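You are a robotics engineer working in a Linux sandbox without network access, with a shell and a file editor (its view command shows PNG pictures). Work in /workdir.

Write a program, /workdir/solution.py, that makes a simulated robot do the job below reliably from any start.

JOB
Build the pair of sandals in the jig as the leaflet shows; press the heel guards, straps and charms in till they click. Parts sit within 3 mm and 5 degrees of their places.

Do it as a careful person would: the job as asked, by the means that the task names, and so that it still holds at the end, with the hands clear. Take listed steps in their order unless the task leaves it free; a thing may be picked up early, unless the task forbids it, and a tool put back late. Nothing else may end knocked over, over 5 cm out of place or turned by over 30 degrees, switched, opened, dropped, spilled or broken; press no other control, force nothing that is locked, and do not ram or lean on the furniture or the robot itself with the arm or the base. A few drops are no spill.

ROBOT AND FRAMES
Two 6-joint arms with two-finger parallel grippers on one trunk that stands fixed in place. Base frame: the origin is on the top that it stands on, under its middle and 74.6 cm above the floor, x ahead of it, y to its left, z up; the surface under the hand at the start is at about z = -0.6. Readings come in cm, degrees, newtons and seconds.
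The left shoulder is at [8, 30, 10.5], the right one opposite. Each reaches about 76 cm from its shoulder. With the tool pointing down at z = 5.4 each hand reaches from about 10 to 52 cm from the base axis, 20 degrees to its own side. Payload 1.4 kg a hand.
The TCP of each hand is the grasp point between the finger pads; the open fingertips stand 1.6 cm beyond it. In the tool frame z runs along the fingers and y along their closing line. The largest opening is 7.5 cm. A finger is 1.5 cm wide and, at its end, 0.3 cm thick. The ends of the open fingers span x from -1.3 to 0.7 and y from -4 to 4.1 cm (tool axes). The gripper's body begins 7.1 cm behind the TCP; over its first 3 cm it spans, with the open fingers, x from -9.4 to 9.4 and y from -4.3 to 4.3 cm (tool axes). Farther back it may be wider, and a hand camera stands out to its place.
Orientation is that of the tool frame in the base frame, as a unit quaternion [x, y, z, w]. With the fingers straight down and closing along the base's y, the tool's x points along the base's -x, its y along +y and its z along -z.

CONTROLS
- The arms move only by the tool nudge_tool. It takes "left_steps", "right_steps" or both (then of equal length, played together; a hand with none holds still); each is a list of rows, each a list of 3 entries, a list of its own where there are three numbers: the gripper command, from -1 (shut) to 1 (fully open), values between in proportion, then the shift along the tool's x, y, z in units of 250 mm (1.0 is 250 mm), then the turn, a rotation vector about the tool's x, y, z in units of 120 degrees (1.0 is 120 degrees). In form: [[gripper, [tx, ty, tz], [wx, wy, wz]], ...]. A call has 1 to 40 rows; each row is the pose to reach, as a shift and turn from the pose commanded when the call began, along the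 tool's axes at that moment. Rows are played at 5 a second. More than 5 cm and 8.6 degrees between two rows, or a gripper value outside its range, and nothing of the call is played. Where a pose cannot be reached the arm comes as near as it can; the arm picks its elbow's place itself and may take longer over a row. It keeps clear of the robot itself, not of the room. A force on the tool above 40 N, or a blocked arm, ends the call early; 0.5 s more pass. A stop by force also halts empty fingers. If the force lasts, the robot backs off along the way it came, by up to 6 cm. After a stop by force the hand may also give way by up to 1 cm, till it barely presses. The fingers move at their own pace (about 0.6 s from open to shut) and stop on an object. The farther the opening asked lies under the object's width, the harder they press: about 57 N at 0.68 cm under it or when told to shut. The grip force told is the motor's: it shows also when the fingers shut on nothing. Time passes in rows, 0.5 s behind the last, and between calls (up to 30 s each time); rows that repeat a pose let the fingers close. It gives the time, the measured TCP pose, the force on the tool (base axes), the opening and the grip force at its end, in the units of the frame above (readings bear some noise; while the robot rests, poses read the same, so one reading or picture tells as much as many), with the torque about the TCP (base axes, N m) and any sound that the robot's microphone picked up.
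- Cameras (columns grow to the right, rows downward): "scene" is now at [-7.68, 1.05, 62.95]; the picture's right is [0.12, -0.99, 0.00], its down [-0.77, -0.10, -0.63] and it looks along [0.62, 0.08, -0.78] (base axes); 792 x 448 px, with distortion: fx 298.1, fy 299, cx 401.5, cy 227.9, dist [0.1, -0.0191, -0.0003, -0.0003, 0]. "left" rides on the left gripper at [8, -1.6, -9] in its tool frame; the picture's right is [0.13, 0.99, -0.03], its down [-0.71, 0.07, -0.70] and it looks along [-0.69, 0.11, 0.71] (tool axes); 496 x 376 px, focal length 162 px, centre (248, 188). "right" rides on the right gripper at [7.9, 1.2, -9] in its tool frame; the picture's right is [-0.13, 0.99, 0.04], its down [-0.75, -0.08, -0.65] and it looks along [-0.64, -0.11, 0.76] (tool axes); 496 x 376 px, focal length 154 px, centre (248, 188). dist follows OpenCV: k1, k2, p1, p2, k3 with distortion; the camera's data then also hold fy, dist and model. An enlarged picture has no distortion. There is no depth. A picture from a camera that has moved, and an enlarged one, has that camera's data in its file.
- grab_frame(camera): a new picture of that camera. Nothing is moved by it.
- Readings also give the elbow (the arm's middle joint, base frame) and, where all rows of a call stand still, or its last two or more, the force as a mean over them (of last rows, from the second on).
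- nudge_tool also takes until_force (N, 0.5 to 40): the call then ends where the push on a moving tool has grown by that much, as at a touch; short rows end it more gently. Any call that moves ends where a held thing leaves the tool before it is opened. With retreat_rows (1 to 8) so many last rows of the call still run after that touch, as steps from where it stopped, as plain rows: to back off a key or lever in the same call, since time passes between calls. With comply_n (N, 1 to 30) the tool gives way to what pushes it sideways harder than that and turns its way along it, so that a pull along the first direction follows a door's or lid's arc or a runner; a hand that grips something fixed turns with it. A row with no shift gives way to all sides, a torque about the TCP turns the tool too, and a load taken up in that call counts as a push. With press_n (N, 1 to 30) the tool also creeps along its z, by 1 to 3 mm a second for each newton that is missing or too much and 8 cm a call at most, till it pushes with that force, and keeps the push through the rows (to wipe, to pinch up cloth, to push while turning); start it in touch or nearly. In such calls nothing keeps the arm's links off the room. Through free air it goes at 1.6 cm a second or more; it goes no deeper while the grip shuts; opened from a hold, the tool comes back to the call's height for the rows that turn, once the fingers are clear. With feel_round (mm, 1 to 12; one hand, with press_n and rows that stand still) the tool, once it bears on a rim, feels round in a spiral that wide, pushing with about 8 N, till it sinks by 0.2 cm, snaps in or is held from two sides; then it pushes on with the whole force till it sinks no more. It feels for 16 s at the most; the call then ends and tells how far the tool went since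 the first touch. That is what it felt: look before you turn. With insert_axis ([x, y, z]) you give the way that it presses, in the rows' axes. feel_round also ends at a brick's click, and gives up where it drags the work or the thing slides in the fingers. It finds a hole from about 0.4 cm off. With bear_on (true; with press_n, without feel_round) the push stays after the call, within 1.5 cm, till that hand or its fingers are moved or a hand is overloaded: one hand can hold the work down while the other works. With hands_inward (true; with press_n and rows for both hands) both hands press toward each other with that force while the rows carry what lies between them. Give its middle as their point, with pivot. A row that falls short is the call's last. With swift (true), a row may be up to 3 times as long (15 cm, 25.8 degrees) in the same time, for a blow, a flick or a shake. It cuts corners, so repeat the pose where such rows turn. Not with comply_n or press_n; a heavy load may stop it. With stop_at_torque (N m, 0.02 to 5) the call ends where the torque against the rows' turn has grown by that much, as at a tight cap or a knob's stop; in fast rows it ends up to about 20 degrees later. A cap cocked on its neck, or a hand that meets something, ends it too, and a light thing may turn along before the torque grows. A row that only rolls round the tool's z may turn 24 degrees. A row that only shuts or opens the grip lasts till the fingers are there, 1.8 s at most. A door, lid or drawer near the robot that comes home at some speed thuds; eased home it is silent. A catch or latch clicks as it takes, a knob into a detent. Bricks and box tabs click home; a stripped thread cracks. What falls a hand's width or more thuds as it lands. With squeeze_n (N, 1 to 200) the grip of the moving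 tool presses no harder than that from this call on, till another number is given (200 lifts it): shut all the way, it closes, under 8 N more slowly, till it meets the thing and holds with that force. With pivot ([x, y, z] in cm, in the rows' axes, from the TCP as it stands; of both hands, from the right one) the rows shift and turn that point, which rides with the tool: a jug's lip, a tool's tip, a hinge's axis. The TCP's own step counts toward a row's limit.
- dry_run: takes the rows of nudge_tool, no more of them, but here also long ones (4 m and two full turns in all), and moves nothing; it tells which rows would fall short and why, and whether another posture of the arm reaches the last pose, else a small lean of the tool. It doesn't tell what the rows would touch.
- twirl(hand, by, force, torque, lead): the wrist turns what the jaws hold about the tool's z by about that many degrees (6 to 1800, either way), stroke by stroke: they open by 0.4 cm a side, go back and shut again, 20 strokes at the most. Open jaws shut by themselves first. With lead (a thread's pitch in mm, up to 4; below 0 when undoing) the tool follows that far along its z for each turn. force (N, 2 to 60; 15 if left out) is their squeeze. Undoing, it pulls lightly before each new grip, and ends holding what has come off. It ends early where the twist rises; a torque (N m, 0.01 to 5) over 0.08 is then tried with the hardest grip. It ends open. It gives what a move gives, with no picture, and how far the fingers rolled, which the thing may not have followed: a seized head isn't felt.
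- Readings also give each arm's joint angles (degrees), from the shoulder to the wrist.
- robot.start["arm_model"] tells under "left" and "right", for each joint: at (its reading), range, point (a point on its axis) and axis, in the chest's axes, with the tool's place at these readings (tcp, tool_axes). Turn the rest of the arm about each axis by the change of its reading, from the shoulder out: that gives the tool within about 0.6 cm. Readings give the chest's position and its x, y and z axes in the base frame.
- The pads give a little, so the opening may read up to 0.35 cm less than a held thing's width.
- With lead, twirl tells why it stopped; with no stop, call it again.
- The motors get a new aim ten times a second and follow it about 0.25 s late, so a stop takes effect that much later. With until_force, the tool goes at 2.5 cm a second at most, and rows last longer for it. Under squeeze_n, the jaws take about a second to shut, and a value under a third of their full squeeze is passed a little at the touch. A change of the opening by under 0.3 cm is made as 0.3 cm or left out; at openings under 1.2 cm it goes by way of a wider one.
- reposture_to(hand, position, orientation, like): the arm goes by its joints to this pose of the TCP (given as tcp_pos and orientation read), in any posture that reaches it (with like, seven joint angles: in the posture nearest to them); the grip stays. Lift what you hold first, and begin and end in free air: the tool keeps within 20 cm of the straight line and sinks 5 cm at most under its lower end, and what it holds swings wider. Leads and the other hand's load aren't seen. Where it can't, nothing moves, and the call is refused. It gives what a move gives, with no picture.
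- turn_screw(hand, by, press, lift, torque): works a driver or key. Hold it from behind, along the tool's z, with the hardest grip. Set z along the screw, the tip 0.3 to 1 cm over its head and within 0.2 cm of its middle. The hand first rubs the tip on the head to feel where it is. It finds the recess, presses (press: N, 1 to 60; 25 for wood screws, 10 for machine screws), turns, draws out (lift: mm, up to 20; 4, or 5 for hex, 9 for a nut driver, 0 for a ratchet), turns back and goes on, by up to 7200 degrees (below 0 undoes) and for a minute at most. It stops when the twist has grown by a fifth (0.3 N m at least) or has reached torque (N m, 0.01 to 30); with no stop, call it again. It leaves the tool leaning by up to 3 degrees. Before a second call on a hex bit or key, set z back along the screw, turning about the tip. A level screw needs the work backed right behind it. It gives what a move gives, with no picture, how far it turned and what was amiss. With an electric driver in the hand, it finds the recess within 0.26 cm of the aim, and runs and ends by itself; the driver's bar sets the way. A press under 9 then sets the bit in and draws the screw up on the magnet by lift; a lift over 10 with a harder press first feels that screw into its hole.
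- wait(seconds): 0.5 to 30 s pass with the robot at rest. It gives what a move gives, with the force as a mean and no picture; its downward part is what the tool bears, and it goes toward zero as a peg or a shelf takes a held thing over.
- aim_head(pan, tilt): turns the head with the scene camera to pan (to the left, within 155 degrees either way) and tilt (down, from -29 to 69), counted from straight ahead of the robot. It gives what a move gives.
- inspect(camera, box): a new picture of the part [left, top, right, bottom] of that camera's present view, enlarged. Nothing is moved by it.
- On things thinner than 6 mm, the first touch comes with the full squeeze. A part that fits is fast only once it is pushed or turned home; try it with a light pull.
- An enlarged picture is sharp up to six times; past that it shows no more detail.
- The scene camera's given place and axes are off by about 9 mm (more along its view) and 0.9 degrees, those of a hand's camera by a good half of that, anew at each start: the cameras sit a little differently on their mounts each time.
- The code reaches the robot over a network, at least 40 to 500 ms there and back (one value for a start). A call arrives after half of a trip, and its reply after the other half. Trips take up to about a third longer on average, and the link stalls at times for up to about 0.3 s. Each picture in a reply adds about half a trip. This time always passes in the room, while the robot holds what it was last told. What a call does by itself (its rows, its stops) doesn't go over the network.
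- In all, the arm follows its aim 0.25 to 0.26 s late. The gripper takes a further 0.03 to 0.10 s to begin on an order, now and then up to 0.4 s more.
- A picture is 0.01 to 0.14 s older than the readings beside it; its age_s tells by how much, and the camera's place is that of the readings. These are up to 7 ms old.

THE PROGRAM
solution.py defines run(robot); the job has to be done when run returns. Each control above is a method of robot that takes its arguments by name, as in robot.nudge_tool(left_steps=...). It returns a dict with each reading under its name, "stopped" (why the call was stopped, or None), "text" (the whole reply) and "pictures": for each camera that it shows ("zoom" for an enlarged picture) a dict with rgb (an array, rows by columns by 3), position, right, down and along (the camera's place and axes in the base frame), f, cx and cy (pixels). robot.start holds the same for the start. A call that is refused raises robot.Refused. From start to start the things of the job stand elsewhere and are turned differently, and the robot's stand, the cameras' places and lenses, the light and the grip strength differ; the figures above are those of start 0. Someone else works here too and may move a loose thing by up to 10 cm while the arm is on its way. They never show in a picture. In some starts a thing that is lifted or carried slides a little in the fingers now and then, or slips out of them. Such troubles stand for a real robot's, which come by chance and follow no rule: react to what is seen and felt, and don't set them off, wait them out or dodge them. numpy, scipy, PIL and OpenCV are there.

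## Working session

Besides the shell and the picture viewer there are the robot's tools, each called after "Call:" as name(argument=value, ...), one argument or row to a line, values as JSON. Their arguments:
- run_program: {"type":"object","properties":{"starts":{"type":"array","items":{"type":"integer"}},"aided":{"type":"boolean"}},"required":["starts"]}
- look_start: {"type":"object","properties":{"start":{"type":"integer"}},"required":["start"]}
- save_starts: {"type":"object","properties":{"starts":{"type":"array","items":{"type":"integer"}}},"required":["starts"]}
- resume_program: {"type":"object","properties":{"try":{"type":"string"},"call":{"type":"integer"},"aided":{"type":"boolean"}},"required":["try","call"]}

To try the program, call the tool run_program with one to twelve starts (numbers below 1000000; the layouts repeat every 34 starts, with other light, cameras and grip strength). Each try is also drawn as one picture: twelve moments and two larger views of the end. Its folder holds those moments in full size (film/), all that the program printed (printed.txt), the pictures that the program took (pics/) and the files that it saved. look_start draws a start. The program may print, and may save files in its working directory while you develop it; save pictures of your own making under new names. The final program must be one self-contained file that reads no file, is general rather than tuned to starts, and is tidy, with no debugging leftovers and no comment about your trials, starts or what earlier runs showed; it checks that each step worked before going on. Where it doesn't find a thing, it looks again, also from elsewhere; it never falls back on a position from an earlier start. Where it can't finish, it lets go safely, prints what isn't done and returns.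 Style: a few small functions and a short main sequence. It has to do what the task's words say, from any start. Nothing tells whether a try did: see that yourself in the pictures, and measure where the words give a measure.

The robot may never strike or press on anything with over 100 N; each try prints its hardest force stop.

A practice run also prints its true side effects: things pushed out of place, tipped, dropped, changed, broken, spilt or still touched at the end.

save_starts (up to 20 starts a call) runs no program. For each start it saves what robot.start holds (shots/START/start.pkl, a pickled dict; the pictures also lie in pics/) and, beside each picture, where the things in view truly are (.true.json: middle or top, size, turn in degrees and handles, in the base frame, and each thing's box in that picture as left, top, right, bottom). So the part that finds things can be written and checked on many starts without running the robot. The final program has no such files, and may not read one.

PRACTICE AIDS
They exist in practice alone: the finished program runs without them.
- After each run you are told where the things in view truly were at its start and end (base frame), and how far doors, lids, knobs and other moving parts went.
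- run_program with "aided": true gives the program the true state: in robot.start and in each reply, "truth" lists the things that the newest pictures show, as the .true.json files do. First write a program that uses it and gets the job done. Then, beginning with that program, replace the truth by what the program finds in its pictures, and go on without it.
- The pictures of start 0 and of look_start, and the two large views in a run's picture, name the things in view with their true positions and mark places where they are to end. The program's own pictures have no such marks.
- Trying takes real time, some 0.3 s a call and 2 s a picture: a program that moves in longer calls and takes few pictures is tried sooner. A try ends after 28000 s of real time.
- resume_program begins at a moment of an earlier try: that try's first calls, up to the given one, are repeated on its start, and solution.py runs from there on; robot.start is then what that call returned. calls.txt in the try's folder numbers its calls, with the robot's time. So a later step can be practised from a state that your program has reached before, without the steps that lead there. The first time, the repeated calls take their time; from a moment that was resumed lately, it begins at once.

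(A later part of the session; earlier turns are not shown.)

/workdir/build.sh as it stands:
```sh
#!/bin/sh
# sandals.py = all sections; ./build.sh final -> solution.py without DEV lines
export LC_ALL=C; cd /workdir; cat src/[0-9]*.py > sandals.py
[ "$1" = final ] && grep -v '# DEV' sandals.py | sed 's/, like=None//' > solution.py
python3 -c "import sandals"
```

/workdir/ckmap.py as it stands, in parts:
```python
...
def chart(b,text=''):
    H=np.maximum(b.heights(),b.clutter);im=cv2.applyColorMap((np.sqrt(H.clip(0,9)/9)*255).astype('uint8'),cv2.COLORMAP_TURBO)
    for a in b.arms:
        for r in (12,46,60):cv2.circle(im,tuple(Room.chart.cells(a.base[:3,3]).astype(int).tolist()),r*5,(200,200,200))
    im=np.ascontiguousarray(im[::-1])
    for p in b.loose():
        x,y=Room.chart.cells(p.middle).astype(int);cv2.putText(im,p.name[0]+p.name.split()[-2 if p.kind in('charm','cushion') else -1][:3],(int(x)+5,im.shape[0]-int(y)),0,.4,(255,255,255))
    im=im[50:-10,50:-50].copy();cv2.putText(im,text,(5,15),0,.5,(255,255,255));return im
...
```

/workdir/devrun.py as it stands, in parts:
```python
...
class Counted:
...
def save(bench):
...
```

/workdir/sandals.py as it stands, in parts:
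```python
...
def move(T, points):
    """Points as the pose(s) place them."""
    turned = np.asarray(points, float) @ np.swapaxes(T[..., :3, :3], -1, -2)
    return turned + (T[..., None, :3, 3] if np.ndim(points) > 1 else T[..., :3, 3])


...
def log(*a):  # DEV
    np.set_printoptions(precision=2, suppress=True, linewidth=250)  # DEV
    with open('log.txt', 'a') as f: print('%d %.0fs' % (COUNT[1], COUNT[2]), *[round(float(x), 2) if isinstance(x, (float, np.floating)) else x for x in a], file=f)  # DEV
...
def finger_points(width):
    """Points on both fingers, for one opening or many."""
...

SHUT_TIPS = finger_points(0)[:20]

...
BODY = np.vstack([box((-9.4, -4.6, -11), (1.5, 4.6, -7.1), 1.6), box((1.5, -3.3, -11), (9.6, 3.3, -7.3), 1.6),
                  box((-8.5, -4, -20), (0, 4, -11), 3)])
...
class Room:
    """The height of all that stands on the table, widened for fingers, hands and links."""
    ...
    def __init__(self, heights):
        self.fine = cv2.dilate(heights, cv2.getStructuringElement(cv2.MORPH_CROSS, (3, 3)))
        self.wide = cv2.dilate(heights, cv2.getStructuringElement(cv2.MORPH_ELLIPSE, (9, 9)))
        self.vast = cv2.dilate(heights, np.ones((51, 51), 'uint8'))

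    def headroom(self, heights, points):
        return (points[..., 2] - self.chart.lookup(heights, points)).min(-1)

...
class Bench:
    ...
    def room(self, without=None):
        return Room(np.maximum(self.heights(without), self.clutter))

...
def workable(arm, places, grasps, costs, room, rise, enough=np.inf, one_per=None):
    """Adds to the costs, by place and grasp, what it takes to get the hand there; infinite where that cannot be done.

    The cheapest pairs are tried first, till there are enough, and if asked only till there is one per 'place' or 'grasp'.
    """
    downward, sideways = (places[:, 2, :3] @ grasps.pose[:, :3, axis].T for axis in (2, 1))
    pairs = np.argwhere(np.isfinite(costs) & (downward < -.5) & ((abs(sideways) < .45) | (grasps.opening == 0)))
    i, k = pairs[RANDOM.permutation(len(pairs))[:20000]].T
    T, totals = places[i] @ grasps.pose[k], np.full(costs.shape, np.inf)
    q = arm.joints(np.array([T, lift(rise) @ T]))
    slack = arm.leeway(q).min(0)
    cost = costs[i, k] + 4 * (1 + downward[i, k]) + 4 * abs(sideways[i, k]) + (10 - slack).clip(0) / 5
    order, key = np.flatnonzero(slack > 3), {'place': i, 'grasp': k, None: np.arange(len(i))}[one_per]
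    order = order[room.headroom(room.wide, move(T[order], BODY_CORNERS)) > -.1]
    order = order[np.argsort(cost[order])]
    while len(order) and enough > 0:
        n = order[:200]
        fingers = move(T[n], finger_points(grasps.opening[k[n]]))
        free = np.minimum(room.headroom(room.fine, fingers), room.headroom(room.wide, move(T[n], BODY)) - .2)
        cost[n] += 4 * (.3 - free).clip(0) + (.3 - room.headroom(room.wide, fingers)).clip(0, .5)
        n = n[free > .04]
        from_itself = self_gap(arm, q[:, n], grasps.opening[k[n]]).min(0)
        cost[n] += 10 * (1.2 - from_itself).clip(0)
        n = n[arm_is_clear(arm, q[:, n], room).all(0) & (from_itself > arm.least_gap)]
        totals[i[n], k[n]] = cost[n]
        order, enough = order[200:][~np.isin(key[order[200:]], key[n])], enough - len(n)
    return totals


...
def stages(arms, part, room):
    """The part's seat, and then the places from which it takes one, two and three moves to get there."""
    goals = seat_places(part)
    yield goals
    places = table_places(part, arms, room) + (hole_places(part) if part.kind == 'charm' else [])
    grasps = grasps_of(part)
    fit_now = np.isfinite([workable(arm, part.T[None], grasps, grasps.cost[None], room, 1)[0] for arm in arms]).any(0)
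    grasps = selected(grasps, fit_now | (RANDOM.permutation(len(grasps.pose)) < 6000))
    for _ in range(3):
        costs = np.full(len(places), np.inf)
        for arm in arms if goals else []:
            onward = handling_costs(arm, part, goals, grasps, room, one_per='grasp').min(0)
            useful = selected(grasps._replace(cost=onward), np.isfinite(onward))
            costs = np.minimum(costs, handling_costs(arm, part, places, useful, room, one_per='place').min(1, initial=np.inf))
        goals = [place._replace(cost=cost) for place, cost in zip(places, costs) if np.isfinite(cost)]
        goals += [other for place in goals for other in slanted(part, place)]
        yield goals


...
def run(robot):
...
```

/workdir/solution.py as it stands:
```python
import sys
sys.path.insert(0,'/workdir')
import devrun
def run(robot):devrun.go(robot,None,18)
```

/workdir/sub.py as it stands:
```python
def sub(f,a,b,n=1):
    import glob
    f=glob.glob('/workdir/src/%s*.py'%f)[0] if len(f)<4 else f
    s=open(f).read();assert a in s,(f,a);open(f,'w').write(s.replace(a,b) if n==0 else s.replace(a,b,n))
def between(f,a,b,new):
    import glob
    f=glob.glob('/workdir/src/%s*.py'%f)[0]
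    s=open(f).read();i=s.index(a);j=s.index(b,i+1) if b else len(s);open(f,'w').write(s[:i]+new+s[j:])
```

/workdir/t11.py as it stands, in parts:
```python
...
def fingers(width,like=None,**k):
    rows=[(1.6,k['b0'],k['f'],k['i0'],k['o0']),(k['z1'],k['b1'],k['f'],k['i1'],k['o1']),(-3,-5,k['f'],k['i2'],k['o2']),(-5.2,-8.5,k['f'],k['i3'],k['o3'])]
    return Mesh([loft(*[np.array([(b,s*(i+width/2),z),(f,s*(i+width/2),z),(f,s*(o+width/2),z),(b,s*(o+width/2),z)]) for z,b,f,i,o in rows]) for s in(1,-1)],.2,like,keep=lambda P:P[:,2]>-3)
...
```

```bash
cd /workdir; cat src/1z_dev.py | cut -c1-220; cat S; python3 - <<'E'
from sub import *
sub('8_',"for arm in arms if goals else []:","for arm in arms if goals and places else []:")
sub('8_',"""        free = np.minimum(room.headroom(room.fine, fingers), room.headroom(room.wide, move(T[n], BODY)) - .2)
""","""        free = np.min([room.headroom(room.fine, fingers), room.headroom(room.wide, fingers[:, FINGER_ROOTS]),
                       room.headroom(room.wide, move(T[n], BODY)) - .2], 0)
""")
sub('4_',"SHUT_TIPS = finger_points(0)[:20]","SHUT_TIPS, FINGER_ROOTS = finger_points(0)[:20], finger_points(0)[:, 2] < -2.5")
sub('6_',"""        self.wide = cv2.dilate(heights, cv2.getStructuringElement(cv2.MORPH_ELLIPSE, (9, 9)))
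""","""        near, further = (cv2.dilate(heights, cv2.getStructuringElement(cv2.MORPH_ELLIPSE, (n, n))) for n in (9, 19))
        self.wide = np.maximum(near, further - 6)
""")
E
cat >> devrun.py <<'E'
def whole(robot):
    """the real run(), with checkpoints"""
    t0=time.time();real=sandals.attempt;now=[None,None]
    def attempt(bench,step,part):
        now[1]=bench
        if part is not now[0] and (step is not examine or part.T is None):now[0]=part;log('==',part.name,'real %.0f cpu %.0f'%(time.time()-t0,time.process_time()))
        if step is not examine:save(bench)
        return real(bench,step,part)
    sandals.attempt=attempt
    sandals.run(Counted(robot))
    log('ALL DONE' if all(p.placed for p in now[1].parts) else 'GAVE UP');save(now[1])
E
printf "import sys\nsys.path.insert(0,'/workdir')\nimport devrun\nrun=devrun.whole\n" > dev_solution.py; cp dev_solution.py solution.py; ./build.sh; grep -n "MISHAPS =" -B2 -A2 src/*.py; python3 - <<'E'
import time,sandals
from sandals import *
h=np.random.rand(*Room.chart.shape).astype('f');t=time.time()
for _ in range(10):Room(h)
print((time.time()-t)/10)
E
./K "21 1 9 25 33 19 5 11" "29 0 4 8 12 18 30 32" | grep -v Warn | grep -v "ret\b\|return"
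```

```text
NOTE, LAST, COUNT = [''], [None, None], [0, 0, 0.]  # DEV
def log(*a):  # DEV
    np.set_printoptions(precision=2, suppress=True, linewidth=250)  # DEV
    with open('log.txt', 'a') as f: print('%d %.0fs' % (COUNT[1], COUNT[2]), *[round(float(x), 2) if isinstance(x, (float, np.floating)) else x for x in a], file=f)  # DEV
def snap(view, thing, T, blockers=None, squash=None):  # DEV
    import pickle, os  # DEV
    os.makedirs('snaps', exist_ok=True); COUNT[0] += 1; v = copy.copy(view); v.blurs = {}; v.rgb = cv2.imencode('.png', view.rgb)[1]  # DEV
    pickle.dump(dict(view=v, name=thing.name, guess=thing.T, squash=squash, T=T, blockers=None if blockers is None else blockers.astype('f'), tool=LAST[1].tool, width=LAST[1].width, truth=LAST[0].get('truth')), open('sna
def snap_plan(bench, view):  # DEV
    import pickle  # DEV
    im = np.ascontiguousarray(np.clip(from_above(view, PLAN, .6)[0] / view.white * 170, 0, 255).astype('uint8')[..., ::-1]); u = Room.chart.lookup(bench.clutter, PLAN.points())  # DEV
    im[u > 0] = im[u > 0] * .6 + np.where(u[u > 0, None] > 8, (0, 60, 100), (100, 0, 100))  # DEV
    for p in bench.things(): cv2.polylines(im, [PLAN.cells(p.outline).round().astype('int32')], 1, (255, 255, 0))  # DEV
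    cv2.imwrite('plan%04d.png' % COUNT[1], im[::-1]); v = copy.copy(view); v.blurs = {}; v.rgb = cv2.imencode('.jpg', view.rgb, [1, 97])[1]  # DEV
    pickle.dump(dict(view=v, q=[a.q for a in bench.arms], stand=bench.stand, T={p.name: p.T for p in bench.things()}), open('plan%04d.pkl' % COUNT[1], 'wb'))  # DEV
#!/bin/sh
# S last [folder call] : dev solution.py
R=None; [ -n "$2" ] && R="('$2',$3)"
printf "import sys\nsys.path.insert(0,'/workdir')\nimport devrun\ndef run(robot):devrun.go(robot,$R,$1)\n" > /workdir/solution.py
src/1_geometry.py-27-
src/1_geometry.py-28-
src/1_geometry.py:29:MISHAPS = Trouble, ValueError, LookupError, TypeError, cv2.error
src/1_geometry.py-30-
src/1_geometry.py-31-
0.011858510971069335
21 41s 28 moves 
1 87s 37 moves [1 shove left sole]
9 56s 34 moves [2 shove left sole]
25 61s 32 moves [1 shove left sole]
33 137s 44 moves [2 shove left sole] FAIL white cloud: set()
19 49s 31 moves 
5 49s 33 moves [1 shove left sole] [1 shove right sole]
11 45s 29 moves 
29 51s 31 moves [1 shove left sole]
0 46s 29 moves 
4 57s 33 moves [3 shove left sole]
8 69s 35 moves [1 shove left sole]
12 60s 32 moves [1 shove left sole]
18 89s 38 moves [1 shove teal guard]
30 47s 32 moves [2 shove left sole]
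32 50s 31 moves 
```

```bash
cd /workdir; python3 - <<'E'
from sub import *
between('8_',"        free = np.min([room.headroom(room.fine, fingers), room.headroom(room.wide, fingers[:, FINGER_ROOTS]),","        n = n[free > .04]","""        free = np.minimum(room.headroom(room.fine, fingers), room.headroom(room.wide, move(T[n], BODY)) - .2)
        cost[n] += 4 * (.3 - free).clip(0) + (.3 - room.headroom(room.wide, fingers)).clip(0, .5)
        cost[n] += 10 * (room.headroom(room.wide, fingers[:, FINGER_ROOTS]) < 0)
""")
E
./build.sh; grep -n "FINGER_ROOTS" -B3 -A3 src/8*; ./K "33 33 18" "33 1 33" | grep -v Warn | grep -v "ret\b\|return"
```

```text
118-        fingers = move(T[n], finger_points(grasps.opening[k[n]]))
119-        free = np.minimum(room.headroom(room.fine, fingers), room.headroom(room.wide, move(T[n], BODY)) - .2)
120-        cost[n] += 4 * (.3 - free).clip(0) + (.3 - room.headroom(room.wide, fingers)).clip(0, .5)
121:        cost[n] += 10 * (room.headroom(room.wide, fingers[:, FINGER_ROOTS]) < 0)
122-        n = n[free > .04]
123-        from_itself = self_gap(arm, q[:, n], grasps.opening[k[n]]).min(0)
124-        cost[n] += 10 * (1.2 - from_itself).clip(0)
33 53s 33 moves [2 shove left sole]
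33 56s 33 moves [2 shove left sole]
18 60s 33 moves [1 shove teal guard]
33 53s 33 moves [2 shove left sole]
1 57s 33 moves [1 shove left sole]
33 50s 33 moves [1 shove left sole]
```

```bash
cd /workdir; rm -rf src_057; cp -r src src_058; rm -rf runs/04[0-9]_*/snaps runs/04[0-9]_*/pics runs/05[0-2]_*/pics; du -sh runs
```

```text
14G	runs
```

Call:
run_program(
  starts=[339,335,317,327,307,315,306,310,314,318,322,338],
)

```text
start 339: the program ran to its end; ended at 2818 s after 1180 calls; force stops 0; side effects: none; picture: runs/058_start339/film.png
truly, at the start (base frame, cm): left-foot sandal sole middle [25.7, 40.0, 1.0], turned 119.0 degrees; round heel cushion middle [36.5, -18.3, 0.3], turned -53.0 degrees; square toe cushion middle [19.9, -8.9, 0.3], turned 162.0 degrees; left-foot footbed middle [35.1, 18.2, 0.4], turned -28.0 degrees; right-foot sandal sole middle [14.9, -46.3, 1.0], turned 141.0 degrees; round heel cushion middle [22.6, -23.2, 0.3], turned -158.0 degrees; square toe cushion middle [44.1, 21.9, 0.3], turned -82.0 degrees; right-foot footbed middle [49.3, -23.8, 0.4], turned 34.0 degrees; orange heel guard middle [14.3, 2.5, 1.0], turned 126.0 degrees; orange sandal strap middle [65.0, -10.0, 2.3], turned 45.0 degrees; yellow star charm middle [57.9, 4.2, 0.7], turned 116.0 degrees; blue ball charm middle [54.2, 17.0, 0.7], turned 87.0 degrees; white cloud charm middle [57.9, -8.7, 0.5], turned -151.0 degrees; teal heel guard middle [12.1, -13.6, 1.0], turned 104.0 degrees; teal sandal strap middle [49.8, 31.1, 2.3], turned 131.0 degrees; purple flower charm middle [53.3, 11.6, 0.7], turned 50.0 degrees
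truly, at the end (base frame, cm): left-foot sandal sole middle [38.2, 2.5, 1.4], turned -98.0 degrees; left-foot footbed middle [38.4, 2.5, 2.4], turned -98.0 degrees; right-foot sandal sole middle [36.6, -7.5, 1.4], turned -98.0 degrees; square toe cushion middle [39.8, -7.8, 1.5], turned -98.0 degrees; right-foot footbed middle [36.8, -7.5, 2.4], turned -98.0 degrees; orange heel guard middle [31.2, 3.4, 3.0], turned -97.0 degrees; orange sandal strap middle [41.1, 2.0, 3.5], turned -98.0 degrees; yellow star charm middle [43.0, 1.8, 5.9], turned 46.0 degrees; blue ball charm middle [41.1, 2.0, 5.9], turned 136.0 degrees; white cloud charm middle [39.3, 2.3, 5.9], turned -98.0 degrees; teal heel guard middle [29.6, -6.5, 3.0], turned -98.0 degrees; teal sandal strap middle [39.6, -7.9, 3.5], turned -98.0 degrees; purple flower charm middle [41.5, -8.2, 5.9], turned -172.0 degrees; red heart charm middle [39.6, -7.9, 5.9], turned -102.0 degrees; green diamond charm middle [37.7, -7.6, 5.9], turned 83.0 degrees

start 335: the program ran to its end; ended at 3338 s after 1338 calls; force stops 0; side effects: none; picture: runs/058_start335/film.png
truly, at the start (base frame, cm): left-foot sandal sole middle [25.0, 20.7, 0.8], turned -38.0 degrees; round heel cushion middle [21.9, -6.2, 0.2], turned 41.0 degrees; square toe cushion middle [4.7, -12.1, 0.2], turned -62.0 degrees; left-foot footbed middle [39.8, 8.6, 0.2], turned -66.0 degrees; right-foot sandal sole middle [44.5, -60.4, 0.8], turned 69.0 degrees; round heel cushion middle [13.7, -13.3, 0.2], turned 83.0 degrees; square toe cushion middle [60.9, -28.5, 0.2], turned -87.0 degrees; right-foot footbed middle [42.6, -40.3, 0.2], turned -78.0 degrees; orange heel guard middle [17.7, 9.8, 0.9], turned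 -116.0 degrees; orange sandal strap middle [43.0, 20.1, 2.1], turned -158.0 degrees; yellow star charm middle [56.5, -36.5, 0.5], turned -86.0 degrees; blue ball charm middle [38.6, -23.6, 0.9], turned -120.0 degrees; white cloud charm middle [64.2, -18.3, 0.3], turned 47.0 degrees; teal heel guard middle [23.9, -32.9, 0.9], turned 101.0 degrees; teal sandal strap middle [18.0, -23.8, 2.1], turned 71.0 degrees; purple flower charm middle [48.0, -1.6, 0.5], turned 174.0 degrees
truly, at the end (base frame, cm): left-foot sandal sole middle [36.5, -11.7, 1.2], turned -81.0 degrees; left-foot footbed middle [36.7, -11.8, 2.2], turned -81.0 degrees; right-foot sandal sole middle [38.0, -21.8, 1.2], turned -81.0 degrees; right-foot footbed middle [38.3, -21.7, 2.2], turned -81.0 degrees; orange heel guard middle [29.6, -12.8, 2.8], turned -82.0 degrees; orange sandal strap middle [39.5, -11.3, 3.3], turned -81.0 degrees; yellow star charm middle [41.4, -11.0, 5.8], turned -81.0 degrees; blue ball charm middle [39.5, -11.3, 5.8], turned 22.0 degrees; white cloud charm middle [37.7, -11.6, 5.8], turned -82.0 degrees; teal heel guard middle [31.1, -22.8, 2.8], turned -81.0 degrees; teal sandal strap middle [41.0, -21.3, 3.3], turned -80.0 degrees; purple flower charm middle [42.9, -20.9, 5.8], turned -82.0 degrees; red heart charm middle [41.0, -21.3, 5.8], turned -81.0 degrees; green diamond charm middle [39.1, -21.6, 5.8], turned -170.0 degrees

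start 317: the program ran to its end; ended at 1729 s after 698 calls; force stops 0; side effects: none; picture: runs/058_start317/film.png
truly, at the start (base frame, cm): left-foot sandal sole middle [23.8, -26.5, 0.3], turned -165.0 degrees; round heel cushion middle [22.6, 21.4, -0.4], turned 46.0 degrees; square toe cushion middle [40.9, 34.1, -0.4], turned -26.0 degrees; left-foot footbed middle [36.1, 49.4, -0.3], turned -81.0 degrees; right-foot sandal sole middle [41.8, 62.0, 0.3], turned 85.0 degrees; round heel cushion middle [20.1, 4.2, -0.4], turned 12.0 degrees; square toe cushion middle [18.2, 25.1, -0.4], turned 176.0 degrees; right-foot footbed middle [34.5, -11.9, -0.3], turned 0.0 degrees; orange heel guard middle [22.6, 38.1, 0.3], turned 20.0 degrees; orange sandal strap middle [55.8, 32.4, 1.5], turned 31.0 degrees; yellow star charm middle [65.4, 7.2, -0.1], turned 85.0 degrees; blue ball charm middle [54.8, 25.6, -0.1], turned -77.0 degrees; white cloud charm middle [25.4, 30.5, -0.2], turned 95.0 degrees; teal heel guard middle [62.0, 3.2, 0.3], turned 102.0 degrees; teal sandal strap middle [47.1, -11.7, 1.5], turned -162.0 degrees; purple flower charm middle [46.3, 10.4, 0.3], turned -11.0 degrees
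truly, at the end (base frame, cm): left-foot sandal sole middle [25.4, -30.1, 0.3], turned -167.0 degrees; square toe cushion middle [40.9, 34.1, -0.4], turned -26.0 degrees; left-foot footbed middle [36.1, 49.4, -0.3], turned -81.0 degrees; right-foot sandal sole middle [41.8, 62.0, 0.3], turned 85.0 degrees; round heel cushion middle [20.1, 8.1, -0.4], turned 153.0 degrees; square toe cushion middle [18.2, 25.1, -0.4], turned 176.0 degrees; right-foot footbed middle [34.5, -11.9, -0.3], turned 0.0 degrees; orange heel guard middle [22.6, 38.1, 0.3], turned 20.0 degrees; orange sandal strap middle [55.8, 32.4, 1.5], turned 31.0 degrees; yellow star charm middle [14.4, -9.0, 0.0], turned -66.0 degrees; blue ball charm middle [14.7, 61.5, -0.1], turned 67.0 degrees; white cloud charm middle [25.4, 30.5, -0.2], turned 95.0 degrees; teal heel guard middle [32.4, 36.0, 0.3], turned 101.0 degrees; teal sandal strap middle [47.1, -11.7, 1.5], turned -162.0 degrees; purple flower charm middle [23.8, -3.7, -0.1], turned 120.0 degrees; red heart charm middle [15.5, -0.6, -0.2], turned -160.0 degrees
Stopped: the left sole does not go into its place. Not fitted: left sole, right sole, left round cushion, left square cushion, right round cushion, right square cushion, left footbed, right footbed, orange heel guard, teal heel guard, orange strap, teal strap, white cloud charm, blue ball charm, yellow star charm, green diamond charm, red heart charm, purple flower charm.

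start 327: the program ran to its end; ended at 1042 s after 417 calls; force stops 0; side effects: none; picture: runs/058_start327/film.png
truly, at the start (base frame, cm): left-foot sandal sole middle [52.4, -40.3, 0.4], turned -171.0 degrees; round heel cushion middle [16.1, 12.1, -0.3], turned 171.0 degrees; square toe cushion middle [38.0, 24.0, -0.3], turned -77.0 degrees; left-foot footbed middle [24.0, 26.4, -0.2], turned -98.0 degrees; round heel cushion middle [14.9, -27.4, -0.3], turned -49.0 degrees; square toe cushion middle [12.4, 2.8, -0.3], turned -1.0 degrees; right-foot footbed middle [32.3, -29.2, -0.2], turned -42.0 degrees; orange heel guard middle [58.7, -8.6, 0.4], turned -160.0 degrees; orange sandal strap middle [55.6, 10.2, 1.6], turned 122.0 degrees; yellow star charm middle [25.2, 19.2, 0.0], turned -30.0 degrees; blue ball charm middle [41.6, -8.8, 0.0], turned -161.0 degrees; white cloud charm middle [25.5, -19.7, -0.1], turned -168.0 degrees; teal heel guard middle [17.1, -1.7, 0.4], turned -159.0 degrees; teal sandal strap middle [37.8, 34.1, 1.6], turned -155.0 degrees; purple flower charm middle [56.6, -1.7, 0.0], turned 55.0 degrees; red heart charm middle [29.0, -10.9, 0.1], turned 58.0 degrees
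truly, at the end (base frame, cm): left-foot sandal sole middle [52.4, -40.3, 0.4], turned -171.0 degrees; round heel cushion middle [16.1, 12.1, -0.3], turned 171.0 degrees; square toe cushion middle [34.4, 18.8, -0.3], turned 71.0 degrees; left-foot footbed middle [24.0, 26.4, -0.2], turned -98.0 degrees; right-foot sandal sole middle [18.8, 41.8, 0.4], turned -47.0 degrees; round heel cushion middle [14.9, -27.4, -0.3], turned -49.0 degrees; square toe cushion middle [12.4, 2.8, -0.3], turned -1.0 degrees; right-foot footbed middle [32.3, -29.2, -0.2], turned -42.0 degrees; orange heel guard middle [41.4, -17.2, 0.4], turned -130.0 degrees; orange sandal strap middle [16.5, -11.4, 1.6], turned -49.0 degrees; yellow star charm middle [25.2, 19.2, 0.0], turned -30.0 degrees; white cloud charm middle [25.5, -19.7, -0.1], turned -168.0 degrees; teal heel guard middle [17.1, -1.7, 0.4], turned -159.0 degrees; teal sandal strap middle [37.8, 34.1, 1.6], turned -155.0 degrees; purple flower charm middle [35.2, -47.6, 0.0], turned 82.0 degrees; red heart charm middle [29.0, -10.9, 0.1], turned 58.0 degrees
Stopped: no hand gets at the green diamond charm. Not fitted: left sole, right sole, left round cushion, left square cushion, right round cushion, right square cushion, left footbed, right footbed, orange heel guard, teal heel guard, orange strap, teal strap, white cloud charm, blue ball charm, yellow star charm, green diamond charm, red heart charm, purple flower charm.

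start 307: the program ran to its end; ended at 2983 s after 1166 calls; force stops 0; side effects: none; picture: runs/058_start307/film.png
truly, at the start (base frame, cm): left-foot sandal sole middle [28.3, -39.8, 0.4], turned -111.0 degrees; round heel cushion middle [10.3, 4.8, -0.3], turned 33.0 degrees; square toe cushion middle [25.4, -19.5, -0.3], turned 25.0 degrees; left-foot footbed middle [32.7, 31.8, -0.2], turned -106.0 degrees; right-foot sandal sole middle [32.1, 45.2, 0.4], turned 136.0 degrees; round heel cushion middle [19.5, 23.3, -0.3], turned -7.0 degrees; square toe cushion middle [21.3, -7.4, -0.3], turned 34.0 degrees; right-foot footbed middle [-2.2, -14.2, -0.2], turned 34.0 degrees; orange heel guard middle [40.8, -29.9, 0.4], turned -48.0 degrees; orange sandal strap middle [34.4, -23.5, 1.6], turned 70.0 degrees; yellow star charm middle [17.5, 13.3, 0.0], turned -158.0 degrees; blue ball charm middle [39.1, -12.4, 0.0], turned -146.0 degrees; white cloud charm middle [29.9, 1.7, 0.3], turned 31.0 degrees; teal heel guard middle [7.5, 17.1, 0.4], turned -176.0 degrees; teal sandal strap middle [45.8, 29.8, 1.6], turned 94.0 degrees; purple flower charm middle [54.3, 4.1, 0.0], turned -1.0 degrees
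truly, at the end (base frame, cm): left-foot sandal sole middle [31.7, 9.0, 0.8], turned -97.0 degrees; left-foot footbed middle [31.8, 8.9, 1.8], turned -98.0 degrees; right-foot sandal sole middle [30.5, -1.1, 0.8], turned -97.0 degrees; right-foot footbed middle [30.7, -1.0, 1.8], turned -97.0 degrees; orange heel guard middle [24.7, 9.9, 2.4], turned -97.0 degrees; orange sandal strap middle [34.7, 8.6, 2.9], turned -97.0 degrees; yellow star charm middle [36.6, 8.2, 5.3], turned -167.0 degrees; blue ball charm middle [34.7, 8.6, 5.3], turned -47.0 degrees; white cloud charm middle [32.8, 8.8, 5.3], turned -95.0 degrees; teal heel guard middle [23.5, -0.1, 2.4], turned -96.0 degrees; teal sandal strap middle [33.5, -1.4, 2.9], turned -98.0 degrees; purple flower charm middle [35.3, -1.7, 5.3], turned 46.0 degrees; red heart charm middle [33.5, -1.4, 5.3], turned -100.0 degrees; green diamond charm middle [31.6, -1.2, 5.3], turned 82.0 degrees

start 315: the program ran to its end; ended at 4040 s after 1709 calls; force stops 0; side effects: none; picture: runs/058_start315/film.png
truly, at the start (base frame, cm): left-foot sandal sole middle [55.0, -31.1, 0.1], turned 17.0 degrees; round heel cushion middle [17.7, 13.9, -0.6], turned -138.0 degrees; square toe cushion middle [20.5, -1.0, -0.6], turned 65.0 degrees; left-foot footbed middle [13.6, 46.0, -0.5], turned 169.0 degrees; right-foot sandal sole middle [31.0, 36.7, 0.1], turned -87.0 degrees; round heel cushion middle [43.3, -22.3, -0.6], turned 76.0 degrees; square toe cushion middle [14.6, 30.7, -0.6], turned 31.0 degrees; right-foot footbed middle [23.1, -20.5, -0.5], turned -113.0 degrees; orange heel guard middle [60.6, 7.4, 0.1], turned 147.0 degrees; orange sandal strap middle [39.1, 29.7, 1.3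], turned -164.0 degrees; yellow star charm middle [26.6, -6.0, -0.3], turned 94.0 degrees; blue ball charm middle [38.1, 4.9, 0.1], turned 149.0 degrees; white cloud charm middle [47.7, 17.2, -0.4], turned -130.0 degrees; teal heel guard middle [59.5, -11.3, 0.1], turned 14.0 degrees; teal sandal strap middle [20.5, -37.0, 1.3], turned 93.0 degrees; red heart charm middle [61.5, -5.0, -0.2], turned -64.0 degrees
truly, at the end (base frame, cm): left-foot sandal sole middle [36.2, 14.4, 0.5], turned -78.0 degrees; left-foot footbed middle [36.5, 14.4, 1.5], turned -78.0 degrees; right-foot sandal sole middle [38.2, 4.5, 0.5], turned -79.0 degrees; right-foot footbed middle [38.3, 4.5, 1.5], turned -79.0 degrees; orange heel guard middle [29.4, 12.9, 2.1], turned -78.0 degrees; orange sandal strap middle [39.2, 15.0, 2.6], turned -78.0 degrees; yellow star charm middle [41.0, 15.4, 5.0], turned 67.0 degrees; blue ball charm middle [39.2, 15.0, 5.0], turned -74.0 degrees; white cloud charm middle [37.4, 14.6, 5.0], turned -80.0 degrees; teal heel guard middle [31.2, 3.2, 2.1], turned -79.0 degrees; teal sandal strap middle [41.1, 5.1, 2.6], turned -79.0 degrees; purple flower charm middle [43.0, 5.5, 5.0], turned -151.0 degrees; red heart charm middle [41.1, 5.1, 5.0], turned -80.0 degrees; green diamond charm middle [39.2, 4.7, 5.0], turned -167.0 degrees; leaflet middle [53.6, 49.7, 12.3], turned -86.0 degrees

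start 306: the program ran to its end; ended at 2521 s after 1225 calls; force stops 0; side effects: none; picture: runs/058_start306/film.png
truly, at the start (base frame, cm): left-foot sandal sole middle [42.6, -45.7, 0.5], turned -108.0 degrees; round heel cushion middle [41.9, 19.6, -0.2], turned 24.0 degrees; square toe cushion middle [21.4, 4.5, -0.2], turned 162.0 degrees; left-foot footbed middle [20.2, 20.3, -0.1], turned 94.0 degrees; right-foot sandal sole middle [35.5, 40.5, 0.5], turned -61.0 degrees; round heel cushion middle [38.9, -17.7, -0.2], turned -42.0 degrees; square toe cushion middle [46.6, -20.1, -0.2], turned 146.0 degrees; right-foot footbed middle [58.6, -26.1, -0.1], turned 175.0 degrees; orange heel guard middle [33.8, -26.8, 0.5], turned 134.0 degrees; orange sandal strap middle [33.3, 15.5, 1.7], turned 85.0 degrees; yellow star charm middle [21.1, -10.3, 0.1], turned -25.0 degrees; blue ball charm middle [38.1, -14.3, 0.5], turned 117.0 degrees; white cloud charm middle [45.8, 10.0, 0.0], turned 38.0 degrees; teal heel guard middle [15.2, -7.8, 0.5], turned -8.0 degrees; teal sandal strap middle [17.3, -31.9, 1.7], turned -153.0 degrees; purple flower charm middle [60.1, -26.5, 1.0], turned 105.0 degrees
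truly, at the end (base frame, cm): left-foot sandal sole middle [37.6, 1.9, 0.9], turned -89.0 degrees; round heel cushion middle [32.3, 1.7, 1.0], turned 20.0 degrees; left-foot footbed middle [37.9, 1.8, 1.9], turned -88.0 degrees; right-foot sandal sole middle [37.9, -8.2, 0.9], turned -88.0 degrees; right-foot footbed middle [38.1, -8.2, 1.9], turned -88.0 degrees; orange heel guard middle [30.6, 1.6, 2.5], turned -88.0 degrees; orange sandal strap middle [40.7, 1.9, 3.0], turned -89.0 degrees; yellow star charm middle [42.6, 2.0, 5.4], turned -16.0 degrees; blue ball charm middle [40.7, 1.9, 5.4], turned -148.0 degrees; white cloud charm middle [38.8, 1.9, 5.4], turned -92.0 degrees; teal heel guard middle [30.9, -8.4, 2.4], turned -90.0 degrees; teal sandal strap middle [40.9, -8.1, 3.0], turned -88.0 degrees; purple flower charm middle [42.8, -8.0, 5.4], turned 55.0 degrees; red heart charm middle [40.9, -8.1, 5.4], turned -89.0 degrees; green diamond charm middle [39.0, -8.1, 5.4], turned -178.0 degrees

start 310: the program ran to its end; ended at 2617 s after 1185 calls; force stops 0; side effects: none; picture: runs/058_start310/film.png
truly, at the start (base frame, cm): left-foot sandal sole middle [12.6, 65.4, 0.8], turned -110.0 degrees; round heel cushion middle [9.6, 46.0, 0.1], turned -167.0 degrees; square toe cushion middle [19.8, 31.9, 0.1], turned 76.0 degrees; left-foot footbed middle [20.4, -2.2, 0.2], turned 96.0 degrees; right-foot sandal sole middle [44.4, 2.7, 0.8], turned 6.0 degrees; round heel cushion middle [15.7, 34.5, 0.1], turned -12.0 degrees; square toe cushion middle [58.6, 22.3, 0.1], turned 51.0 degrees; right-foot footbed middle [27.5, 50.7, 0.2], turned -76.0 degrees; orange heel guard middle [26.2, 9.9, 0.8], turned 117.0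 degrees; orange sandal strap middle [34.6, 70.9, 2.1], turned -45.0 degrees; yellow star charm middle [34.7, 2.6, 0.5], turned -114.0 degrees; blue ball charm middle [33.0, 59.7, 0.5], turned 49.0 degrees; white cloud charm middle [45.7, 35.0, 0.3], turned -69.0 degrees; teal heel guard middle [56.4, 33.5, 0.8], turned -140.0 degrees; teal sandal strap middle [13.0, 19.0, 2.1], turned 49.0 degrees; purple flower charm middle [52.2, 14.5, 0.5], turned 28.0 degrees
truly, at the end (base frame, cm): left-foot sandal sole middle [34.3, 31.8, 1.2], turned -83.0 degrees; round heel cushion middle [29.0, 31.0, 1.3], turned -116.0 degrees; left-foot footbed middle [34.5, 31.7, 2.2], turned -83.0 degrees; right-foot sandal sole middle [35.5, 21.7, 1.2], turned -83.0 degrees; square toe cushion middle [37.5, 32.1, 1.3], turned -83.0 degrees; right-foot footbed middle [35.7, 21.7, 2.2], turned -83.0 degrees; orange heel guard middle [27.3, 30.9, 2.8], turned -85.0 degrees; orange sandal strap middle [37.3, 32.1, 3.3], turned -83.0 degrees; yellow star charm middle [39.1, 32.4, 5.7], turned 62.0 degrees; blue ball charm middle [37.3, 32.1, 5.7], turned 90.0 degrees; white cloud charm middle [35.5, 31.9, 5.7], turned -82.0 degrees; teal heel guard middle [28.5, 20.8, 2.8], turned -82.0 degrees; teal sandal strap middle [38.5, 22.1, 3.3], turned -83.0 degrees; purple flower charm middle [40.4, 22.3, 5.7], turned -11.0 degrees; red heart charm middle [38.5, 22.1, 5.7], turned -84.0 degrees; green diamond charm middle [36.6, 21.8, 5.7], turned 97.0 degrees

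start 314: the program ran to its end; ended at 2803 s after 1327 calls; force stops 0; side effects: none; picture: runs/058_start314/film.png
truly, at the start (base frame, cm): left-foot sandal sole middle [22.4, -30.5, 0.7], turned 135.0 degrees; round heel cushion middle [15.5, 31.9, 0.1], turned -112.0 degrees; square toe cushion middle [44.9, 35.6, 0.1], turned -55.0 degrees; left-foot footbed middle [18.7, 1.1, 0.1], turned -117.0 degrees; right-foot sandal sole middle [40.1, 60.1, 0.7], turned 119.0 degrees; round heel cushion middle [19.2, 21.3, 0.1], turned 69.0 degrees; square toe cushion middle [21.4, 14.7, 0.1], turned 76.0 degrees; right-foot footbed middle [22.4, 49.1, 0.1], turned 130.0 degrees; orange heel guard middle [23.1, 9.7, 0.7], turned 17.0 degrees; orange sandal strap middle [40.6, 49.0, 2.0], turned -16.0 degrees; yellow star charm middle [37.3, 0.9, 0.4], turned -57.0 degrees; blue ball charm middle [45.6, -9.5, 0.4], turned 124.0 degrees; white cloud charm middle [53.6, -1.3, 0.2], turned -40.0 degrees; teal heel guard middle [20.1, 37.7, 0.7], turned -113.0 degrees; teal sandal strap middle [63.6, 13.2, 2.0], turned -75.0 degrees; purple flower charm middle [37.1, 23.6, 0.8], turned -68.0 degrees
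truly, at the end (base frame, cm): left-foot sandal sole middle [39.4, 21.3, 1.1], turned -99.0 degrees; square toe cushion middle [41.1, 10.9, 1.3], turned -97.0 degrees; left-foot footbed middle [39.6, 21.2, 2.1], turned -99.0 degrees; right-foot sandal sole middle [38.0, 11.3, 1.1], turned -98.0 degrees; right-foot footbed middle [38.2, 11.4, 2.1], turned -98.0 degrees; orange heel guard middle [32.5, 22.4, 2.7], turned -99.0 degrees; orange sandal strap middle [42.4, 20.8, 3.2], turned -98.0 degrees; yellow star charm middle [44.2, 20.5, 5.6], turned 47.0 degrees; blue ball charm middle [42.4, 20.8, 5.6], turned 163.0 degrees; white cloud charm middle [40.6, 21.0, 5.6], turned -99.0 degrees; teal heel guard middle [31.0, 12.4, 2.7], turned -97.0 degrees; teal sandal strap middle [41.0, 10.9, 3.2], turned -99.0 degrees; purple flower charm middle [42.8, 10.6, 5.6], turned 117.0 degrees; red heart charm middle [40.9, 10.9, 5.6], turned -98.0 degrees; green diamond charm middle [39.1, 11.2, 5.6], turned 171.0 degrees

start 318: the program ran to its end; ended at 2526 s after 1094 calls; force stops 0; side effects: none; picture: runs/058_start318/film.png
truly, at the start (base frame, cm): left-foot sandal sole middle [28.8, -40.9, 0.7], turned -141.0 degrees; round heel cushion middle [28.5, 23.0, 0.0], turned -136.0 degrees; square toe cushion middle [22.0, 52.5, 0.0], turned -118.0 degrees; left-foot footbed middle [30.5, 31.7, 0.1], turned -83.0 degrees; right-foot sandal sole middle [35.9, 39.8, 0.7], turned -90.0 degrees; round heel cushion middle [60.8, 0.7, 0.0], turned -154.0 degrees; square toe cushion middle [13.6, 1.4, 0.0], turned -151.0 degrees; right-foot footbed middle [27.6, -22.8, 0.1], turned -46.0 degrees; orange heel guard middle [60.8, 8.1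, 0.7], turned 174.0 degrees; orange sandal strap middle [42.8, 20.2, 1.9], turned 66.0 degrees; yellow star charm middle [20.6, -2.9, 0.3], turned -5.0 degrees; blue ball charm middle [35.5, -0.9, 0.7], turned -11.0 degrees; white cloud charm middle [31.7, -20.7, 1.1], turned 102.0 degrees; teal heel guard middle [57.0, -22.4, 0.7], turned -76.0 degrees; teal sandal strap middle [51.7, -14.8, 1.9], turned -125.0 degrees; purple flower charm middle [37.2, 14.6, 0.3], turned 87.0 degrees
truly, at the end (base frame, cm): left-foot sandal sole middle [35.2, 7.5, 1.1], turned -90.0 degrees; left-foot footbed middle [35.4, 7.5, 2.1], turned -90.0 degrees; right-foot sandal sole middle [35.1, -2.6, 1.1], turned -90.0 degrees; round heel cushion middle [29.8, 7.5, 1.2], turned -52.0 degrees; right-foot footbed middle [35.2, -2.5, 2.1], turned -90.0 degrees; orange heel guard middle [28.1, 7.4, 2.7], turned -90.0 degrees; orange sandal strap middle [38.2, 7.4, 3.2], turned -89.0 degrees; yellow star charm middle [40.1, 7.5, 5.6], turned -18.0 degrees; blue ball charm middle [38.2, 7.4, 5.6], turned -20.0 degrees; white cloud charm middle [36.4, 7.4, 5.6], turned -93.0 degrees; teal heel guard middle [28.0, -2.5, 2.7], turned -90.0 degrees; teal sandal strap middle [38.1, -2.6, 3.2], turned -90.0 degrees; purple flower charm middle [40.0, -2.6, 5.6], turned 54.0 degrees; red heart charm middle [38.1, -2.6, 5.6], turned -91.0 degrees; green diamond charm middle [36.2, -2.6, 5.6], turned -89.0 degrees

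start 322: the program ran to its end; ended at 3669 s after 1523 calls; force stops 0; side effects: none; picture: runs/058_start322/film.png
truly, at the start (base frame, cm): left-foot sandal sole middle [47.0, -32.8, 0.2], turned 126.0 degrees; round heel cushion middle [24.0, -39.2, -0.5], turned -24.0 degrees; square toe cushion middle [16.3, -1.8, -0.5], turned 158.0 degrees; left-foot footbed middle [34.2, 27.8, -0.4], turned 71.0 degrees; right-foot sandal sole middle [33.5, 40.5, 0.2], turned -57.0 degrees; round heel cushion middle [11.0, -5.6, -0.5], turned 40.0 degrees; square toe cushion middle [28.5, 16.9, -0.5], turned -36.0 degrees; right-foot footbed middle [18.7, -26.9, -0.4], turned 173.0 degrees; orange heel guard middle [39.7, -44.8, 0.2], turned -46.0 degrees; orange sandal strap middle [40.7, 18.5, 1.4], turned 109.0 degrees; yellow star charm middle [28.0, -14.0, -0.2], turned 173.0 degrees; blue ball charm middle [61.3, 0.2, -0.2], turned 164.0 degrees; white cloud charm middle [16.1, 8.8, -0.3], turned -146.0 degrees; teal heel guard middle [8.2, 14.4, 0.2], turned -81.0 degrees; teal sandal strap middle [32.4, -30.1, 1.4], turned 49.0 degrees; purple flower charm middle [33.6, 16.2, -0.2], turned -53.0 degrees
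truly, at the end (base frame, cm): left-foot sandal sole middle [33.8, 4.7, 0.6], turned -93.0 degrees; left-foot footbed middle [34.0, 4.6, 1.6], turned -93.0 degrees; right-foot sandal sole middle [33.3, -5.4, 0.6], turned -92.0 degrees; right-foot footbed middle [33.4, -5.4, 1.6], turned -92.0 degrees; orange heel guard middle [26.8, 5.0, 2.1], turned -92.0 degrees; orange sandal strap middle [36.8, 4.5, 2.6], turned -93.0 degrees; yellow star charm middle [38.7, 4.4, 5.1], turned -22.0 degrees; blue ball charm middle [36.8, 4.5, 5.1], turned -129.0 degrees; white cloud charm middle [35.0, 4.6, 5.1], turned -94.0 degrees; teal heel guard middle [26.2, -5.1, 2.1], turned -92.0 degrees; teal sandal strap middle [36.3, -5.5, 2.6], turned -91.0 degrees; purple flower charm middle [38.2, -5.5, 5.1], turned -19.0 degrees; red heart charm middle [36.3, -5.5, 5.1], turned -92.0 degrees; green diamond charm middle [34.4, -5.4, 5.1], turned 0.0 degrees

start 338: the program ran to its end; ended at 2512 s after 1146 calls; force stops 0; side effects: none; picture: runs/058_start338/film.png
truly, at the start (base frame, cm): left-foot sandal sole middle [50.4, 62.1, 1.1], turned 0.0 degrees; round heel cushion middle [25.9, 7.9, 0.4], turned 149.0 degrees; square toe cushion middle [29.7, 27.6, 0.4], turned -81.0 degrees; left-foot footbed middle [38.9, -9.9, 0.5], turned 111.0 degrees; right-foot sandal sole middle [26.8, -20.2, 1.1], turned -88.0 degrees; round heel cushion middle [17.5, 24.8, 0.4], turned -87.0 degrees; square toe cushion middle [53.4, -3.2, 0.4], turned -174.0 degrees; right-foot footbed middle [25.2, 43.4, 0.5], turned 23.0 degrees; orange heel guard middle [13.8, 15.5, 1.1], turned 141.0 degrees; orange sandal strap middle [63.7, 18.1, 2.3], turned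 143.0 degrees; yellow star charm middle [65.3, 7.3, 0.7], turned 20.0 degrees; blue ball charm middle [53.9, 36.1, 0.7], turned 32.0 degrees; white cloud charm middle [42.0, 3.1, 0.6], turned -123.0 degrees; teal heel guard middle [38.9, 41.7, 1.1], turned -130.0 degrees; teal sandal strap middle [14.1, -5.0, 2.3], turned -82.0 degrees; purple flower charm middle [54.9, -3.7, 1.5], turned 51.0 degrees
truly, at the end (base frame, cm): left-foot sandal sole middle [41.1, 22.6, 1.5], turned -102.0 degrees; square toe cushion middle [42.3, 12.2, 1.6], turned -101.0 degrees; left-foot footbed middle [41.4, 22.5, 2.5], turned -102.0 degrees; right-foot sandal sole middle [39.1, 12.7, 1.5], turned -102.0 degrees; square toe cushion middle [44.3, 22.0, 1.6], turned 79.0 degrees; right-foot footbed middle [39.3, 12.7, 2.5], turned -101.0 degrees; orange heel guard middle [34.2, 24.0, 3.0], turned -101.0 degrees; orange sandal strap middle [44.1, 22.0, 3.5], turned -102.0 degrees; yellow star charm middle [46.0, 21.5, 6.0], turned -172.0 degrees; blue ball charm middle [44.1, 22.0, 6.0], turned -87.0 degrees; white cloud charm middle [42.3, 22.4, 6.0], turned -102.0 degrees; teal heel guard middle [32.2, 14.2, 3.0], turned -101.0 degrees; teal sandal strap middle [42.1, 12.1, 3.5], turned -102.0 degrees; purple flower charm middle [43.9, 11.7, 6.0], turned -172.0 degrees; red heart charm middle [42.1, 12.1, 6.0], turned -104.0 degrees; green diamond charm middle [40.2, 12.5, 6.0], turned -11.0 degrees
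```

```bash
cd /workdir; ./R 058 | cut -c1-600
```

```text
306 1225 O||rsol D..m<seat@200>D.mm<seat@239>mmm<seat@264>D.m||||||rfoo aaD.m|ogua aaD.mmF|lfoo m|ogua aaD.mm|lfoo m|tgua aD.mmF|rfoo m|tgua aaD.mm|rfoo mm||tstr aD<drop@907>lD.mm|wclo a<drop@968>l<gone@976>aaD..m|||||
307 1166 O|lsol a<miss@149>a<miss@165>a<miss@187>a<miss@210>aaaaD.m||||||lfoo D.mmm<seat@550>m|rfoo aa<sit@593>a<moved@606>aD.mm||lfoo m|tgua aaD.mm|rfoo m|||wclo a...D.m||||rhea aD...m|
310 1185 O|rrou |wclo |lsol Saa<moved@175><gone@187>|pflo l|lsol aaSaa<moved@293>aD.m||lrou D.mmm||rrou <gone@466>lllD.m||||ogua a<sit@598>laD.mmF|lfoo m|ogua aaD..mm|lfoo m|tgua aaD.mm|rfoo m|ostr aD.....mm||wclo a...D.m|||||
314 1327 O|lsol aSa<gone@212>|tstr l|lsol a<sit@237>aD.m|||||rsqu D<moved@424>D.m|||ogua aD.mmF|lfoo m|ogua aaD.mm|lfoo mm|tgua a<sit@691>laaD..mmF|rfoo mm|tgua aaD.mm|rfoo m||tstr <gone@932>laD.mm|wclo aa.D..m|||gdia aaaD..m||
315 1709 O|lfoo l|wclo |lsol aS<gone@187>|wclo l|lsol SaaaD.m||||||lfoo aaD.m|rfoo D<drop@560>lD.m|ogua aaD..mmF|lfoo m|ogua aaD.|lfoo m|ogua mm|tgua aaD...mmF|rfoo m|tgua a<drop@906>llllaD.mmF|rfoo mm|tgua aaD.mm|rfoo m|||wclo a...a<moved@1242>a.D.m||ysta <gone@1338>llll<nohand@1387><nohand@1391><nohand@1401><nohand@1405><nohand@1415>S<short@1423>SaD....m||rhea aD...mm|pflo aaaD.m
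317 698 O|lsol aaaa<miss@209>SSaD<sit@308><gone@324>ll<gone@334>lla<moved@352>a<moved@372>aaaaaaaaaaa<moved@642>aa GAVE@698 
318 1094 O|lsol aaaaSSaD..m|||||||rfoo aD<drop@548>lm|ogua a<gone@584>laD.mm|lfoo mm||rfoo mmm|||wclo aaa...D.m|||||
322 1523 O|lsol a<moved@137><gone@148>|rhea l|lsol aaaaD.m|||||||rfoo D<short@473>D<short@484>D<short@500>D.m|ogua a<drop@555>aD...<entry@622>|lfoo mmm<seat@666>m|ogua D...<entry@720>l|lfoo m|ogua D<sit@760>|lfoo m|ogua D..mmF|lfoo am|ogua aaD.mm|lfoo m|tgua aD.mmF|rfoo m|tgua aaD.mm|rfoo m|||wclo aa.<drop@1205>lSaa<miss@1257>a<sit@1272>D.....mm|bbal D.....m|||rhea D...m|pflo D.....m
327 417 O|lsol aaaSSSSaaaa<nohand@374><nohand@376><nohand@378><nohand@381><nohand@383><nohand@385><nohand@388><nohand@390><nohand@392><nohand@395><nohand@397><nohand@399><nohand@402><nohand@404><nohand@406><nohand@409><nohand@411><nohand@413><nohand@416> GAVE@417 
335 1338 O|lsol aa<moved@155>a<moved@165>a<sit@184>aa<moved@228>aa<moved@273>a<e fingers do not get down to the white cloud charm@295>SSSSaD.mm||||||lfoo D<moved@650>D.m||ogua aD.mmF|lfoo m|ogua aaD.mm|lfoo m|tgua aaD.mmF|rfoo m|tgua aaD.mm|rfoo m|||wclo a.D.m|bbal D...m|ysta D.....m|||
338 1146 O|lsol aaaa<miss@230><gone@247>|ysta l||||||||||lfoo m|tgua aaD.mm|rfoo m|||wclo aa.D..m||||rhea aa<drop@968>l5aaaD.mm|
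339 1180 O|lsol aaaSSSaa<miss@315>aaD.m||||||||ogua aaD.mmF|lfoo mm|ogua aaD.mm|lfoo m||rfoo m|||wclo a..D..m||||rhea a<moved@1083><gone@1091>laD.m|pflo D...m
```

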